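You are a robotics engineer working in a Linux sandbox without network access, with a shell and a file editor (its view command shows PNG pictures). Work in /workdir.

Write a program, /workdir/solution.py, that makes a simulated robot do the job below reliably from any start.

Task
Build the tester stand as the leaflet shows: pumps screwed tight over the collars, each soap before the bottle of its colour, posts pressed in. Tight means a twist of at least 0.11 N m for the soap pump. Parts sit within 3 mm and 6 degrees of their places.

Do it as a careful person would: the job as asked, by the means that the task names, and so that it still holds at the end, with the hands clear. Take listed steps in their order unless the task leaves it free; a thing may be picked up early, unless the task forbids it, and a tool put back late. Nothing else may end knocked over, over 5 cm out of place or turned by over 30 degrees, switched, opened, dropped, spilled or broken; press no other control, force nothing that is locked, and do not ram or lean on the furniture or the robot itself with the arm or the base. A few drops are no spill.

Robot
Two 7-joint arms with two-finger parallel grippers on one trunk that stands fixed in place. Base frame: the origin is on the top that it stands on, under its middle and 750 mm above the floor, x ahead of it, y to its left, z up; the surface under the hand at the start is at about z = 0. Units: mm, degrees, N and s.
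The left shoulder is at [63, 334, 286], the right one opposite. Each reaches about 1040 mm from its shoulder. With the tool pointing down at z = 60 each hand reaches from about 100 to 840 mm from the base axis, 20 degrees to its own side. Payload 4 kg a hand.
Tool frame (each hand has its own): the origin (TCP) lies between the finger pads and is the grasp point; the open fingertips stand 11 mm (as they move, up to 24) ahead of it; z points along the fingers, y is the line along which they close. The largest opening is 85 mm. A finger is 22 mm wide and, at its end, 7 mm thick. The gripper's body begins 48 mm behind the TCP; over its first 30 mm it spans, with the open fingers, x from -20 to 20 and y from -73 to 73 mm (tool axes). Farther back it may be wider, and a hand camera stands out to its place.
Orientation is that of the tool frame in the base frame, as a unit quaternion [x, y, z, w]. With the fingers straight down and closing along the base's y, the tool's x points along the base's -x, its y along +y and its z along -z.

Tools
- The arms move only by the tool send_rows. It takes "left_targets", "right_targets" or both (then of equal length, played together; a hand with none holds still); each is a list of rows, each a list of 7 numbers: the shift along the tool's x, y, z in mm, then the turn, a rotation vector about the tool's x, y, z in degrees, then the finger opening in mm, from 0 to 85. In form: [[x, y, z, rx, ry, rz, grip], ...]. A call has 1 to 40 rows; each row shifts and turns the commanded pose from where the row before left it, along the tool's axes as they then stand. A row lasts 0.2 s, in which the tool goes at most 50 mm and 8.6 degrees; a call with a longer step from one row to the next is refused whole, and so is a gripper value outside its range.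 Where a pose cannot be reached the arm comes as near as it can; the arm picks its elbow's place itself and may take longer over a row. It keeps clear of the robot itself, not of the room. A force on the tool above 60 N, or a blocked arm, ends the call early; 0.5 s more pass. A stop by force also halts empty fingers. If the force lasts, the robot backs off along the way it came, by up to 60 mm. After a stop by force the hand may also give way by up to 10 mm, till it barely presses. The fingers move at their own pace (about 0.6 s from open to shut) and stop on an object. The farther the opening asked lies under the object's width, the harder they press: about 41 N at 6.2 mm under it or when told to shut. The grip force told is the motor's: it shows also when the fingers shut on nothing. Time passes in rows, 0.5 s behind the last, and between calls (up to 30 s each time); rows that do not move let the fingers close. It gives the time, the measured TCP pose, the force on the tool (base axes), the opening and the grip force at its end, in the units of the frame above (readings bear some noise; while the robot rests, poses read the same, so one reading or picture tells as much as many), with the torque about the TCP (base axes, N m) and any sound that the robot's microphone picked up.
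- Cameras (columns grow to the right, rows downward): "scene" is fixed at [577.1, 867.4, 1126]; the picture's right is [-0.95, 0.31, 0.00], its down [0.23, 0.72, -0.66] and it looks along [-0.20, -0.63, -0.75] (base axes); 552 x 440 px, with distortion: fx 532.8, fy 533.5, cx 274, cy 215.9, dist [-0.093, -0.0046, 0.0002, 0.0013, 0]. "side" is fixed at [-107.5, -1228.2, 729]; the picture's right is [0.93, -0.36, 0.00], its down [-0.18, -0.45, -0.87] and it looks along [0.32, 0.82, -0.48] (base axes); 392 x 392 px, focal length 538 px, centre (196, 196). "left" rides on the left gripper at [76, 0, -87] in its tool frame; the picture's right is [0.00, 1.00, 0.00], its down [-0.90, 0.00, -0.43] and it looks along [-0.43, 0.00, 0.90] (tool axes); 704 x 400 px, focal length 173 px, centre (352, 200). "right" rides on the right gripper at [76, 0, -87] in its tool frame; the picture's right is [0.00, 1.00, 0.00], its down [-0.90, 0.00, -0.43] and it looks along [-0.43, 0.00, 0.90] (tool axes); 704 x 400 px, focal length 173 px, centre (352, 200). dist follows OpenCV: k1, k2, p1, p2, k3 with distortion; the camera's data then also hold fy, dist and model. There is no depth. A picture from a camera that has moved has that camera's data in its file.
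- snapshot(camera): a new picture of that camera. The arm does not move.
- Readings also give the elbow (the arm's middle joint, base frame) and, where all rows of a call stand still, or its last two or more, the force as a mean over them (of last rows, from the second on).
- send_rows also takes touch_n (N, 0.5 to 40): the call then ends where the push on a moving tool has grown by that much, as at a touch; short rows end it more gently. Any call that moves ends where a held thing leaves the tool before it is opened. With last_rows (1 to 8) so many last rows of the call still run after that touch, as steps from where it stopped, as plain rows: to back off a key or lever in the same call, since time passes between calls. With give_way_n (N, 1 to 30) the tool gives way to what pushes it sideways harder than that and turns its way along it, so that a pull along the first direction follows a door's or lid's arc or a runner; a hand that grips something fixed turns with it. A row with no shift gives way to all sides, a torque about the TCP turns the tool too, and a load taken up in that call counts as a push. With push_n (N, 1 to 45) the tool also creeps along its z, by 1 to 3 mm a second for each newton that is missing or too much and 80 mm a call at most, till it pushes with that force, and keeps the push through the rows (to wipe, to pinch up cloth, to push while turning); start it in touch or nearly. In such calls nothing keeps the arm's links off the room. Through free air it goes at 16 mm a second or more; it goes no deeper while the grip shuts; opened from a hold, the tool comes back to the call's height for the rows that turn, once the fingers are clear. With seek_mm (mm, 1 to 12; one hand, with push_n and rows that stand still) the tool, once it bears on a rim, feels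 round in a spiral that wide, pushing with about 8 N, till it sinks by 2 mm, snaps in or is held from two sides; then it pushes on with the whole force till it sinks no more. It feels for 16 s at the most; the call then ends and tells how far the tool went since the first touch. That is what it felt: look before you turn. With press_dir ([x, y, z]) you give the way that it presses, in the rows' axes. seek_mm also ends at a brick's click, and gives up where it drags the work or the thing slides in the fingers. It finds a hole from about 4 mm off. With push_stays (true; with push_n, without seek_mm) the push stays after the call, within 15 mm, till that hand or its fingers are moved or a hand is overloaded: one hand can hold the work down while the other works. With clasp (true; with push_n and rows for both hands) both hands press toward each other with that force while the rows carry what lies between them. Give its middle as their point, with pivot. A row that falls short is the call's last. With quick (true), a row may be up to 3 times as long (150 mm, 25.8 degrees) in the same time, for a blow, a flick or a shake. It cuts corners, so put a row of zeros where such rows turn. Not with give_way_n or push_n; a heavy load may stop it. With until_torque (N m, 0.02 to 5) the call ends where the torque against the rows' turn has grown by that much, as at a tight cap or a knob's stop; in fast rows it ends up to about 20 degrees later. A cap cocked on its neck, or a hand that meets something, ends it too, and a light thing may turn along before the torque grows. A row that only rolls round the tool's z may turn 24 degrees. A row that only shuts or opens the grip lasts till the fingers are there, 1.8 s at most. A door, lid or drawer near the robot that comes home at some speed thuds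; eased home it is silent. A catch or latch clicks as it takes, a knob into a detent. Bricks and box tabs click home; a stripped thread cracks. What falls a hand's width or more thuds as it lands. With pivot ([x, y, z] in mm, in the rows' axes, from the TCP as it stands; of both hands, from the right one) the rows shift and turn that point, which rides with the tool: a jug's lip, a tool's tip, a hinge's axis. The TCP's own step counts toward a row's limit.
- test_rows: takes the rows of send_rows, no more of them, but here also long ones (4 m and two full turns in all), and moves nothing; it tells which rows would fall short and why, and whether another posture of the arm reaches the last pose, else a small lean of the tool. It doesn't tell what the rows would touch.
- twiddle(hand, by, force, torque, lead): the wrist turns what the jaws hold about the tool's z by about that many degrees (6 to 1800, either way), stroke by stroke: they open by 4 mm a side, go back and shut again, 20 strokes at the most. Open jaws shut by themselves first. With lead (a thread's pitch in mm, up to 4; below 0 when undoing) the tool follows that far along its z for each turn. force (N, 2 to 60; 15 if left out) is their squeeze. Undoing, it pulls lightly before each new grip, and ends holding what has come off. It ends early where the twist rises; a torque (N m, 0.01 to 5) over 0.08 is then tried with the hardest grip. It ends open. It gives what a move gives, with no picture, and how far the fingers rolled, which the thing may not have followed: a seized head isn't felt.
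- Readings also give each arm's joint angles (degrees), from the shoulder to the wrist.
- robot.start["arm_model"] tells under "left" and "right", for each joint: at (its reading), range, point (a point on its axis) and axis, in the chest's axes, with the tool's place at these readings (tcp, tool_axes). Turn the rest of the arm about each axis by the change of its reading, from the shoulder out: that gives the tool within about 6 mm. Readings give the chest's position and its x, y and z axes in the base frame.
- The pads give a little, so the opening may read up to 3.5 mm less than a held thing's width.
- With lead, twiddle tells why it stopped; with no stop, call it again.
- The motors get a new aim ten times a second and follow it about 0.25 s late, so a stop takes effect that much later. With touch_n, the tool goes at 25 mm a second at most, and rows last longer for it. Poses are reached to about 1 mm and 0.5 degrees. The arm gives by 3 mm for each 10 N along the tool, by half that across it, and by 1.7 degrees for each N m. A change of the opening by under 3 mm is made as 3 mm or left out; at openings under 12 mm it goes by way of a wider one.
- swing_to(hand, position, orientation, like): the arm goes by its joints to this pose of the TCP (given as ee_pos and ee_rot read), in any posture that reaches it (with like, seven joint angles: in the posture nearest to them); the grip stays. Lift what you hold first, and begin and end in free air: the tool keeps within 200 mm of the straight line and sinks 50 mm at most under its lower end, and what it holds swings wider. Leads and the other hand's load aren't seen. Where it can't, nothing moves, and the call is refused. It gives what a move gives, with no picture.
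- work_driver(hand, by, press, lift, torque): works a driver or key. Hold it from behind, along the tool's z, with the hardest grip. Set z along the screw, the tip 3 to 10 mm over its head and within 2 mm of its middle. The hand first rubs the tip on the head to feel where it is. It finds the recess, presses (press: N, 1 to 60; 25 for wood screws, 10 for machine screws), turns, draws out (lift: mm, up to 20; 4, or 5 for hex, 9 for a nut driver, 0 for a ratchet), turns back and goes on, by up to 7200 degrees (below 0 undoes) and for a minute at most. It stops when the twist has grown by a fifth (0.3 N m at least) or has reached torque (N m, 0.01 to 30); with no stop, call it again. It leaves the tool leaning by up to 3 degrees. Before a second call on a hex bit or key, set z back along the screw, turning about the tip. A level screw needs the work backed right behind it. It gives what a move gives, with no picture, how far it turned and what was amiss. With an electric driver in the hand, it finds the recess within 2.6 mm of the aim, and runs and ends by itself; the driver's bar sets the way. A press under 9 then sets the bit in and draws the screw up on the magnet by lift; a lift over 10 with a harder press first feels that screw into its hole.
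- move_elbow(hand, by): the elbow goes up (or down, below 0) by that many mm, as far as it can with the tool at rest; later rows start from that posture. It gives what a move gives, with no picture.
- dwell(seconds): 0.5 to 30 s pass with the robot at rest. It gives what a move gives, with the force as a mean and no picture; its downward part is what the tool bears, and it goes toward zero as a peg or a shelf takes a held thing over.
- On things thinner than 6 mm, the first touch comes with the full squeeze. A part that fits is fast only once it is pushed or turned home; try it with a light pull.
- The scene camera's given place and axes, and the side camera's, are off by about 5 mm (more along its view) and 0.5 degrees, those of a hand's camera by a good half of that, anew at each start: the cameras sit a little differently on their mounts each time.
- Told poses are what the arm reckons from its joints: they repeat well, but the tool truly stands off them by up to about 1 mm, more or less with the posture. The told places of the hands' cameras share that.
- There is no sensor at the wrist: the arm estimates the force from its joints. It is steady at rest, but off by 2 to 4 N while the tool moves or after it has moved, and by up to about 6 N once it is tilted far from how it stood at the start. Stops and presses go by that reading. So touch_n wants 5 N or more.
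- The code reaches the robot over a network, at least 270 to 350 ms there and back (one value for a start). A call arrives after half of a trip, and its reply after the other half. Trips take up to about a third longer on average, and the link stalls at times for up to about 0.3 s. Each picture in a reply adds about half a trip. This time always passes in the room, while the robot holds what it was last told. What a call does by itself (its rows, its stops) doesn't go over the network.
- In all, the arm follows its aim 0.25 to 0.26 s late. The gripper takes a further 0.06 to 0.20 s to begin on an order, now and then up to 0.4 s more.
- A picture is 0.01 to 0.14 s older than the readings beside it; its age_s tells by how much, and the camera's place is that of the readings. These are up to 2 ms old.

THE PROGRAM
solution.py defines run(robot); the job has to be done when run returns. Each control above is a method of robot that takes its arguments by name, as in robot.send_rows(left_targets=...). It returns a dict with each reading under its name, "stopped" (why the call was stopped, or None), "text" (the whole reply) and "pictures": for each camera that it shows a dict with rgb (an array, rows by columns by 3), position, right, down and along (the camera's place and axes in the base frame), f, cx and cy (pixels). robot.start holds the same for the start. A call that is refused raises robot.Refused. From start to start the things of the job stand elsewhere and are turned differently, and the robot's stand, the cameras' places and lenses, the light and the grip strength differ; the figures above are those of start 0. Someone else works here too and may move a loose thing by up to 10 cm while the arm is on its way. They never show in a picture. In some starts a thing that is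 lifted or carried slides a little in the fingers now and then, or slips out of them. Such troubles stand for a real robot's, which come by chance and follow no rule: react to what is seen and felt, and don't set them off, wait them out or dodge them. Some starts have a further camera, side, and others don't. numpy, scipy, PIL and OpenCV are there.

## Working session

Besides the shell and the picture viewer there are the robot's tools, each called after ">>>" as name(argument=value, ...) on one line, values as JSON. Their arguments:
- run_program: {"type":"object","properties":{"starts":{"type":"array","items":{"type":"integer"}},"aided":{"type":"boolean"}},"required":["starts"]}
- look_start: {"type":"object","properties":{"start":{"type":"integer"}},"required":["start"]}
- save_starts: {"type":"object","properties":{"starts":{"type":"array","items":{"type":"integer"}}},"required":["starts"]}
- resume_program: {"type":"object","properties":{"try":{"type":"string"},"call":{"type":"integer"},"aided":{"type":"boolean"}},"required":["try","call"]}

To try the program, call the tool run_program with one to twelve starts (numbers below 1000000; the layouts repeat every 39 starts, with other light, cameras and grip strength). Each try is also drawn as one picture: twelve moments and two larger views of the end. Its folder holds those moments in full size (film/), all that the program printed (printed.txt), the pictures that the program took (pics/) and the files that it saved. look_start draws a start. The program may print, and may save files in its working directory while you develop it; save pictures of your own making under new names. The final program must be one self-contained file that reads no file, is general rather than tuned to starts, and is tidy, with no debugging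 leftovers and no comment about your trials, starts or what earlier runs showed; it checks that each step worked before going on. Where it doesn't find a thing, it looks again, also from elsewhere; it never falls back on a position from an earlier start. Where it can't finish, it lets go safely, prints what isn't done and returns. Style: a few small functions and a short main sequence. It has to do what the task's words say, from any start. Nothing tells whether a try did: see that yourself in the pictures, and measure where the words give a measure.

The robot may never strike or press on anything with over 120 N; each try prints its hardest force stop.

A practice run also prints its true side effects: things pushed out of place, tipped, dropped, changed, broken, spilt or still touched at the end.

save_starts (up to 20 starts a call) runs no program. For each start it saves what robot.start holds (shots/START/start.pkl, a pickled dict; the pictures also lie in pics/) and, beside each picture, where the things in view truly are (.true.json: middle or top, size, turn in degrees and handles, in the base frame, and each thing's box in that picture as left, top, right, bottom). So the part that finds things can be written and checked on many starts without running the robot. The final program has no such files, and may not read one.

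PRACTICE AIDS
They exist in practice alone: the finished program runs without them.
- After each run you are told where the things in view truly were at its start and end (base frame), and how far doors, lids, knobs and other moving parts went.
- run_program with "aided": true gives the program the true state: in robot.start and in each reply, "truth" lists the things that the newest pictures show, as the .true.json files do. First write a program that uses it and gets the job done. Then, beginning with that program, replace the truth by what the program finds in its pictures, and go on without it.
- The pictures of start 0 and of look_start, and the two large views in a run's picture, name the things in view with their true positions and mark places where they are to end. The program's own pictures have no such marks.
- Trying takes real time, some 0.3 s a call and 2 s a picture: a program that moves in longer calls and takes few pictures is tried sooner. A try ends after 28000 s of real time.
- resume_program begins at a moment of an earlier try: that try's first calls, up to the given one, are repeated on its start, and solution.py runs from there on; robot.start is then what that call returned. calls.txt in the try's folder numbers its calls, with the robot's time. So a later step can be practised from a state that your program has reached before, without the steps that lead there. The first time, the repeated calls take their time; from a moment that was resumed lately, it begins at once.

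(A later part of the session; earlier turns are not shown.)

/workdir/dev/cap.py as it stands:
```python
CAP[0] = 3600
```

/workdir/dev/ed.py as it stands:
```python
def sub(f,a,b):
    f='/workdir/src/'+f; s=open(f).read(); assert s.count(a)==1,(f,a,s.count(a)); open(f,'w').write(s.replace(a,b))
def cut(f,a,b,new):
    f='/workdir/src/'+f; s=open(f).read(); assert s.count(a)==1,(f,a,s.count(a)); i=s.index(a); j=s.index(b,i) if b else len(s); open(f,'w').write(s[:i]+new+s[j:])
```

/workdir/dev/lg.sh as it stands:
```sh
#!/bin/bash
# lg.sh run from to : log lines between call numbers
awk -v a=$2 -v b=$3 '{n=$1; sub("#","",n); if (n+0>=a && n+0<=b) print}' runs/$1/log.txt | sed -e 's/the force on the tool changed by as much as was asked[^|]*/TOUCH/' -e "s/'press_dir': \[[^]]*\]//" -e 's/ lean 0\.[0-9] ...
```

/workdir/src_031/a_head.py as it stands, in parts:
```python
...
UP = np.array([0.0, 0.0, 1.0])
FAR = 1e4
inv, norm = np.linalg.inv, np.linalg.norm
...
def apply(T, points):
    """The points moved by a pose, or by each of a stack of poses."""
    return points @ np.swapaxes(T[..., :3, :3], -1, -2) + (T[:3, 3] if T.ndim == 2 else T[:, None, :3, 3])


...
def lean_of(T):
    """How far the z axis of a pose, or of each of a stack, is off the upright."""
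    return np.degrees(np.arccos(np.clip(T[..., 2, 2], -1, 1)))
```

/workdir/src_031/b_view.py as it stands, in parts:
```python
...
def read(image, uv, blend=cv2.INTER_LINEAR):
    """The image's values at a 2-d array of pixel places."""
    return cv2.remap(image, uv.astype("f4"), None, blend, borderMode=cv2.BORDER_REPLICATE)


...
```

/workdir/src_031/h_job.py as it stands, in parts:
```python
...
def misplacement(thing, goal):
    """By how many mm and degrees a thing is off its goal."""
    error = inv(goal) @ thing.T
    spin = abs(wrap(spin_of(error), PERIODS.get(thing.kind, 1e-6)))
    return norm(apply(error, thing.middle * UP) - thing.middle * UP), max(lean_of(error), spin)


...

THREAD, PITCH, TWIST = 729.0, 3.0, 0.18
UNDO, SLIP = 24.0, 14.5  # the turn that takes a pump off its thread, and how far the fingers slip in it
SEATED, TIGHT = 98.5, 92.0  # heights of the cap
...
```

```bash
cd /workdir; grep -n "find collar" runs/031_start19/log.txt | cut -c1-150 | head -12; echo; dev/lg.sh 031_start26 103 108 200; grep -n "find collar" runs/031_start26/log.txt | cut -c1-150 | head -14; echo; dev/lg.sh 031_start27 84 88 200;  grep -n "find collar" runs/031_start27/log.txt | cut -c1-150 | head -14; echo; dev/lg.sh 031_start30 485 490 200; grep -n "find .* soap" runs/031_start30/log.txt | cut -c1-150 | head -14
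```

```text
53:#28 t87 c22 find collar 0.75  [218.8 54.6 0.0 yaw -15.1 lean 0.0] moved None 4
54:#28 t87 c22 find collar 0.72  [420.1 310.3 0.0 yaw -58.7 lean 0.0] moved None 3
55:#28 t87 c22 find collar 0.65  [225.5 184.0 0.0 yaw 11.8 lean 0.0] moved None 2
152:#83 t246 c43 find collar 0.98  [220.4 54.4 0.0 yaw -14.9 lean 0.0] moved 1.63 2
156:#85 t250 c45 find collar 0.95  [220.5 54.5 0.0 yaw -15.0 lean 0.0] moved 0.16 2
167:#92 t270 c51 find collar 0.94  [226.6 184.4 0.0 yaw 12.1 lean 0.0] moved 1.16 2
171:#94 t274 c52 find collar 0.98  [226.7 184.5 0.0 yaw 12.8 lean 0.0] moved 0.11 2
199:#109 t310 c58 find collar 0.98  [254.9 99.1 5.4 yaw 73.8 lean 3.5] moved 56.63 4
207:#115 t320 c60 find collar 0.84  [254.8 99.7 -0.0 yaw 72.9 lean 0.9] moved 1.00 2
235:#130 t355 c64 find collar 0.96  [421.0 311.0 0.0 yaw -58.9 lean 0.0] moved 1.10 2
239:#132 t359 c66 find collar 0.92  [421.1 311.1 0.0 yaw -58.7 lean 0.0] moved 0.17 2

 103 t325 r [165.8 217.0 108.4 yaw -47.2 lean 9.8] w85.2 F[-1. 1.1 2.2] q3 -3 q7 -117 
 104 r look
#104 t325 find collar 0.95 [164.0 218.3 0.0 yaw 148.2] moved 0.32 2
#104 t325 plan collar [164.1 218.4 0.0 yaw 148.7] ERR [ 1.1 -0.6 0. ] tilt 0 0.41 right [165.0 217.4 24.1 yaw -46.3 lean 10.0] [370.4 134.9 106.1 yaw 59.9 lean 10.0] 38
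 105 t328 r [165.8 217.1 108.9 yaw -47.2 lean 9.8] w48.0 F[-1. 1.1 2.3] q3 -3 q7 -117 
 106 t333 r T8 [165.1 216.9 24.1 yaw -46.5 lean 10.2] w48.0 F[0.8 1.5 1.9] q3 -5 q7 -115 
 107 t335 r [165.6 217.2 25.2 yaw -46.5 lean 10.2] w0.0 F[1.1 1.8 3.6] q3 -5 q7 -115 
#107 t335 TROUBLE collar at [-34, 19] the fingers did not get hold of the collar 
 108 t336 r [166.2 217.6 25.5 yaw -46.5 lean 10.2] w7.5 F[1.7 1.9 3.9] q3 -5 q7 -115 
53:#28 t87 c23 find collar 0.85  [321.6 473.2 0.0 yaw 14.9 lean 0.0] moved None 4
54:#28 t87 c23 find collar 0.79  [164.2 219.3 0.0 yaw 147.4 lean 0.0] moved None 3
55:#28 t87 c23 find collar 0.50  [308.1 331.9 0.0 yaw -141.4 lean 0.0] moved None 2
153:#84 t267 c48 find collar 0.95  [320.9 473.2 0.0 yaw 14.8 lean 0.0] moved 0.64 2
157:#86 t272 c50 find collar 0.96  [321.0 473.1 0.0 yaw 14.9 lean 0.0] moved 0.14 2
186:#102 t321 c56 find collar 0.96  [164.2 218.5 0.0 yaw 147.4 lean 0.0] moved 0.72 2
190:#104 t325 c57 find collar 0.95  [164.0 218.3 0.0 yaw 148.2 lean 0.0] moved 0.32 2
201:#111 t344 c62 find collar 0.89  [75.7 227.7 0.0 yaw 72.2 lean 0.0] moved 88.88 5
205:#113 t348 c62 find collar 0.69  [76.0 227.1 0.0 yaw 72.9 lean 0.0] moved 0.66 2
257:#146 t448 c80 find collar 0.97  [308.4 331.5 0.0 yaw -141.4 lean 0.0] moved 0.51 2
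261:#148 t452 c81 find collar 0.94  [307.8 331.8 0.0 yaw -141.7 lean 0.0] moved 0.67 2

 84 r look
#84 t256 find collar 0.89 [166.3 258.3 0.0 yaw 56.0] moved 0.25 2
#84 t256 plan collar [166.4 258.3 0.0 yaw 56.3] ERR [0.4 0.3 0. ] tilt 0 0.77 right [167.7 258.5 24.1 yaw 11.3 lean 10.0] [379.6 190.8 106.1 yaw 15.2 lean 10.0] 38
 85 t259 r [168.3 258.6 109.0 yaw 25.3 lean 10.3] w48.4 F[-2.3 -0.3 -0.9] q3 -14 q7 -54 
 86 t264 r T8 [169.5 258.2 24.1 yaw 11.7 lean 9.8] w48.4 F[-1.5 -0.8 -0.5] q3 -11 q7 -64 
 87 t266 r [169.0 258.9 25.6 yaw 11.6 lean 9.7] w0.0 F[-1.6 -0.3 1.9] q3 -11 q7 -65 
#87 t266 TROUBLE collar at [-106, 19] the fingers did not get hold of the collar 
 88 t267 r [169.0 259.0 25.9 yaw 11.6 lean 9.7] w7.9 F[-1.8 -0.4 1.8] q3 -11 q7 -65 
53:#28 t88 c23 find collar 0.86  [349.6 386.5 0.0 yaw 161.8 lean 0.0] moved None 4
54:#28 t88 c23 find collar 0.82  [269.6 437.0 0.0 yaw 77.1 lean 0.0] moved None 3
55:#28 t88 c23 find collar 0.82  [166.7 257.8 0.0 yaw 55.0 lean 0.0] moved None 2
151:#82 t252 c45 find collar 0.96  [166.6 258.3 0.0 yaw 55.2 lean 0.0] moved 0.48 2
155:#84 t256 c46 find collar 0.89  [166.3 258.3 0.0 yaw 56.0 lean 0.0] moved 0.25 2
166:#91 t276 c51 find collar 0.92  [134.4 209.6 0.0 yaw 82.9 lean 0.0] moved 58.24 4
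170:#93 t280 c52 find collar 0.93  [135.0 210.1 0.0 yaw 82.6 lean 0.0] moved 0.74 2
200:#110 t328 c58 find collar 0.96  [349.9 386.9 0.0 yaw 161.5 lean 0.0] moved 0.49 2
204:#112 t332 c59 find collar 0.97  [350.1 386.6 0.0 yaw 160.7 lean 0.0] moved 0.38 2
232:#127 t370 c63 find collar 0.96  [270.5 437.3 0.0 yaw 76.9 lean 0.0] moved 0.98 2
236:#129 t374 c64 find collar 0.95  [270.1 437.3 0.0 yaw 77.4 lean 0.0] moved 0.49 2

 485 t1660 r [643.8 -291.1 149.0 yaw -132.1 lean 20.1] w85.2 F[-4. 1.2 0.3] q3 20 q7 -101 
 486 r look
#486 t1660 find teal soap 0.66 [645.6 -289.0 0.0 yaw 17.7] moved 0.26 2
#486 t1660 plan teal soap [645.5 -288.9 -0.0 yaw 18.0] ERR [-0.5 0.1 0. ] tilt 0 2.03 right [644.0 -290.6 38.7 yaw -132.0 lean 20.0] [291.8 -53.4 55.7 yaw 120.8 lean 20.0] 39
 487 t1663 r [643.7 -290.6 149.1 yaw -132.1 lean 20.1] w49.2 F[-3.3 1.8 0.8] q3 20 q7 -101 
 488 t1668 r T8 [645.7 -290.2 39.7 yaw -132.1 lean 20.1] w49.2 F[-1.9 2.3 0.8] q3 14 q7 -91 
 489 t1670 r [647.5 -290.2 45.4 yaw -131.8 lean 20.4] w32.8 F[-3.2 1.9 7.1] q3 14 q7 -91 
#489 t1670 TROUBLE teal soap at [38, -62] the fingers did not get hold of the teal soap 
 490 t1673 r [647.5 -290.8 46.8 yaw -131.8 lean 20.4] w40.4 F[-1.8 0.7 1.4] q3 14 q7 -91 
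50:#28 t87 c21 find yellow soap 0.80  [241.4 -436.7 0.0 yaw 93.4 lean 0.0] moved None 2
51:#28 t87 c21 find pink soap 0.70  [410.0 -405.1 0.0 yaw -72.3 lean 0.0] moved None 2
52:#28 t87 c21 find teal soap 0.66  [645.7 -289.6 0.0 yaw 17.4 lean 0.0] moved None 2
729:#449 t1559 c189 find yellow soap 0.76  [242.0 -437.2 0.0 yaw 93.0 lean 0.0] moved 0.80 2
733:#451 t1563 c190 find yellow soap 0.70  [242.3 -437.0 0.0 yaw 91.8 lean 0.0] moved 0.32 2
761:#466 t1607 c194 find pink soap 0.81  [410.6 -404.1 -0.0 yaw -71.6 lean 0.0] moved 1.12 2
765:#468 t1611 c196 find pink soap 0.66  [411.0 -403.8 0.0 yaw -70.7 lean 0.0] moved 0.53 2
794:#484 t1656 c200 find teal soap 0.68  [645.5 -288.7 0.0 yaw 17.7 lean 0.0] moved 0.89 2
798:#486 t1660 c201 find teal soap 0.66  [645.6 -289.0 0.0 yaw 17.7 lean 0.0] moved 0.26 2
809:#493 t1686 c204 find teal soap 0.87  [653.9 -286.2 -0.0 yaw 18.1 lean 0.0] moved 8.79 2
813:#495 t1690 c206 find teal soap 0.77  [654.5 -285.7 0.0 yaw 18.0 lean 0.0] moved 0.20 2
```

```bash
cd /workdir; dev/lg.sh 031_start19 556 620 200
```

```text
 556 t1748 r [493.7 -351.8 120.8 yaw -73.3] w85.3 F[ 1.1 -1.4 -0.9] q3 6 q7 -66 
 557 r look
#557 t1748 find sign 0.39 [492.6 -353.9 5.0 yaw -73.1] moved 0.40 2
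#557 t1748 plan sign [492.7 -353.9 5.0 yaw -73.1] ERR [-0.3 1.1 0. ] tilt 0 0.09 right [492.7 -353.9 71.2 yaw -73.1] [487.9 0.3 202.2 yaw 91.0] 3
 558 t1751 r [493.7 -351.9 120.9 yaw -73.3] w13.3 F[ 1. -1.4 -0.9] q3 6 q7 -66 
 559 t1754 r T8 [493.0 -353.5 70.6 yaw -72.9] w13.3 F[ 1.4 -1.4 0.4] q3 6 q7 -65 
 560 t1755 r [493.1 -353.6 70.8 yaw -72.9] w2.9 F[ 1.5 -1.9 0.6] q3 6 q7 -65 
 561 t1759 r T9 [493.2 -353.7 114.7 yaw -72.9] w2.9 F[ 1.9 -0.7 -1.9] q3 7 q7 -66 
 562 t1766 r [487.1 -0.4 246.7 yaw 91.0] w2.9 F[ 1.6 -1.6 -1.8] q3 -32 q7 40 
 563 r look
#563 t1766 track 0.97 [-0.4 -1.6] ERR [-0.7 1.4 0. ] tilt 0 -0.26
 564 t1768 r T8 [487.2 0.3 224.3 yaw 90.6] w2.9 F[ 1.7 -1. 0.6] q3 -32 q7 39 
 565 r look
#565 t1768 track 0.98 [0. 0.] ERR [-0.6 1.4 0. ] tilt 0 -0.00
 566 t1772 r T6 [486.3 0.6 201.8 yaw 90.6] w2.9 F[ 0.3 -1.7 2.1] q3 -31 q7 38 stopped in row 10 (right hand): TOUCH
 567 t1774 r {'push_n': 10} [486.6 0.7 201.7 yaw 90.6] w2.9 F[-1. -3.2 9.8] q3 -31 q7 38 
#567 t1774 short -0.00 -0.10 [0.2 0.5]
 568 t1775 r [486.5 0.7 201.6 yaw 90.6] w10.1 F[ 0.4 -1.4 1.5] q3 -31 q7 38 
 569 t1778 r [486.3 1.0 257.6 yaw 90.6] w10.1 F[ 1.4 -1.2 -1. ] q3 -32 q7 40 
 570 t1780 r [555.4 1.6 257.6 yaw 90.6] w10.1 F[ 1.8 -0.9 -0.4] q3 -30 q7 46 
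 571 r look
 572 t1784 r [416.6 -0.1 257.4 yaw 90.6] w10.1 F[ 2.7 -2. -0.1] q3 -33 q7 35 
 573 r look
 574 t1786 r [486.5 0.1 257.6 yaw 90.6] w10.1 F[ 0.5 0.3 -1. ] q3 -31 q7 40 
 575 r look
#575 t1786 track 0.91 [-0. -0.3] ERR [-1. 1.4 0. ] tilt 0 0.07
#575 t1786 sits sign 0.62 ERR [-1.9 1.3 -3.5] tilt 0 0.35 4.10 1.82 [ 1.4 1.7 -3.5]
 576 t1789 r [556.0 2.5 257.9 yaw 90.6] w10.1 F[ 1. -1.5 -0.8] q3 -29 q7 46 
 577 r look
 578 t1792 r [416.3 -1.6 257.7 yaw 90.6] w10.1 F[ 2.1 0. -0.4] q3 -34 q7 34 
 579 r look
 580 t1795 r [486.5 0.5 257.0 yaw 90.6 lean 1.1] w10.1 F[ 1.3 -1.7 0. ] q3 -32 q7 40 
 581 r look
#581 t1795 track 0.89 [-0.1 0.3] ERR [-0.7 1.5 0. ] tilt 0 -0.06
#581 t1795 sits sign 0.60 ERR [-1.8 1.2 -4.2] tilt 0 0.34 4.65 1.90 [ 1.5 2.1 -4.2]
#581 t1795 TROUBLE sign at [0, 79] the sign does not sit right 
 582 t1797 r [486.9 -0.2 257.0 yaw 90.6 lean 1.0] w18.0 F[ 0.1 -1.1 0.7] q3 -32 q7 40 
 583 t1798 r [486.7 0.6 260.5 yaw 90.6 lean 1.0] w18.0 F[ 1.8 -1.4 0.5] q3 -32 q7 40 
#583 t1798 STEP sign at [0, 79] [484.2 2.0 131.8 yaw 90.9 lean 1.9] [0.7] inf None
 584 t1805 r [417.0 -0.2 327.4 yaw -89.4 lean 5.2] w85.3 F[ 0.8 -1.8 0.5] q3 6 q7 -126 
 585 r look
 586 t1808 r [556.3 1.9 328.6 yaw -89.1 lean 5.0] w85.3 F[-0.4 -0.3 0.5] q3 7 q7 -118 
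 587 r look
 588 t1812 r [485.8 2.2 328.1 yaw -89.1 lean 4.9] w85.3 F[ 3.1 -1. 0.2] q3 5 q7 -122 
 589 r look
#589 t1812 find sign 0.37 [485.6 1.9 135.9 yaw 90.9] moved 4.34 2
#589 t1812 plan sign [485.7 1.9 136.2 yaw 90.9] ERR [-1.2 0.8 0.2] tilt 0 0.37 right [486.0 0.5 202.4 yaw -89.1 lean 5.2] [486.4 -0.8 202.1 yaw -89.3 lean 5.0] 3
 590 t1815 r [415.8 -1.4 267.3 yaw -89.1 lean 5.1] w85.3 F[ 2.8 -1.5 1.2] q3 4 q7 -126 
 591 r look
 592 t1818 r [556.8 1.6 252.8 yaw -89.1 lean 5.0] w85.3 F[ 0.1 -0.8 -0.6] q3 6 q7 -117 
 593 r look
 594 t1822 r [485.5 1.1 251.7 yaw -89.1 lean 5.0] w85.3 F[ 3. -1.4 0.5] q3 6 q7 -121 
 595 r look
#595 t1822 find sign 0.29 [485.5 1.6 136.4 yaw 91.0] moved 0.41 2
#595 t1822 plan sign [485.5 1.6 136.3 yaw 90.9] ERR [-1.2 0.5 0.3] tilt 0 0.38 right [486.1 0.2 202.4 yaw -89.1 lean 5.1] [486.4 -0.8 202.1 yaw -89.3 lean 5.0] 3
 596 t1825 r [485.5 1.1 251.9 yaw -89.0 lean 5.4] w13.0 F[ 0.7 -1.8 0.2] q3 6 q7 -120 
 597 t1829 r T8 [485.5 -0.3 203.3 yaw -89.6 lean 4.9] w13.0 F[ 1.8 -1.1 1.3] q3 6 q7 -120 
 598 t1830 r [486.0 -0.3 203.2 yaw -89.4 lean 5.0] w2.9 F[ 1.9 -1.1 1.2] q3 6 q7 -120 
 599 t1834 r T9 [486.7 -0.0 248.1 yaw -89.6 lean 4.9] w2.9 F[ 1.5 0.2 -2.8] q3 6 q7 -121 
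 600 t1836 r [486.1 -0.8 247.1 yaw -89.0 lean 4.9] w2.9 F[ 0.6 -1.8 -0.5] q3 6 q7 -120 
 601 r look
#601 t1836 track 0.88 [ 0.5 -0.1] ERR [-0.8 1. 0. ] tilt 0 0.01
 602 t1838 r T8 [486.2 -2.6 224.0 yaw -89.4 lean 4.9] w2.9 F[ 0.8 -0.9 0.1] q3 6 q7 -120 
 603 r look
#603 t1838 track 0.86 [-0.3 0. ] ERR [-0.7 1.3 0. ] tilt 0 0.02
 604 t1842 r T6 [486.3 -0.8 203.1 yaw -89.4 lean 4.9] w2.9 F[ 1.6 -2.3 1.7] q3 4 q7 -121 stopped in row 10 (right hand): TOUCH
 605 t1844 r {'push_n': 10} [486.6 -0.7 203.0 yaw -89.4 lean 4.9] w2.9 F[ 0.3 -3.4 9.3] q3 4 q7 -121 
#605 t1844 short 0.20 0.10 [0.3 0.8]
 606 t1846 r [486.6 -0.7 202.9 yaw -89.4 lean 4.9] w10.1 F[ 1.2 -1.4 1. ] q3 4 q7 -121 
 607 t1848 r [485.7 -1.6 258.0 yaw -89.4 lean 4.9] w10.1 F[ 0.3 -1.4 -1.3] q3 5 q7 -121 
 608 t1850 r [415.3 -2.0 257.5 yaw -89.4 lean 4.9] w10.1 F[ 2.5 -0.1 -0.3] q3 4 q7 -126 
 609 r look
 610 t1852 r [557.0 -1.0 257.6 yaw -89.3 lean 4.8] w10.1 F[ 0.6 -1. -0.4] q3 6 q7 -117 
 611 r look
 612 t1855 r [484.9 -1.9 258.6 yaw -89.3 lean 4.9] w10.1 F[ 2.7 -1.4 0.5] q3 6 q7 -121 
 613 r look
#613 t1855 track 0.87 [0.2 0.1] ERR [-0.6 1.1 0. ] tilt 0 -0.00
#613 t1855 sits sign 0.55 ERR [-0.3 1.3 0.4] tilt 0 0.24 1.41 0.68 [1.3 1. 0.4]
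 614 t1862 r [162.5 -715.0 338.9 yaw -75.5] w10.1 F[ 3.6 -1. -0.7] q3 28 q7 6 
```

```bash
cd /workdir; cat > /tmp/e.py <<'EOF'
exec(open('/workdir/dev/ed.py').read())
sub('h_job.py', 'THREAD, PITCH, TWIST = 729.0, 3.0, 0.18', 'THREAD, PITCH, TWIST = 728.0, 3.0, 0.18')
sub('h_job.py', 'UNDO, SLIP = 24.0, 14.5 ', 'UNDO, SLIP = 24.0, 9.5 ')
sub('h_job.py', '''    return norm(apply(error, thing.middle * UP) - thing.middle * UP), max(lean_of(error), spin)
''', '''    shift = apply(error, thing.middle * UP) - thing.middle * UP
    return norm(np.maximum(shift, [-FAR, -FAR, shift[2] / 3])), max(lean_of(error), spin)  # it can hardly sit too low
''')
EOF
python3 /tmp/e.py; ./build.sh dev/dbg.py dev/cap.py
```

```text
1743 solution.py
```

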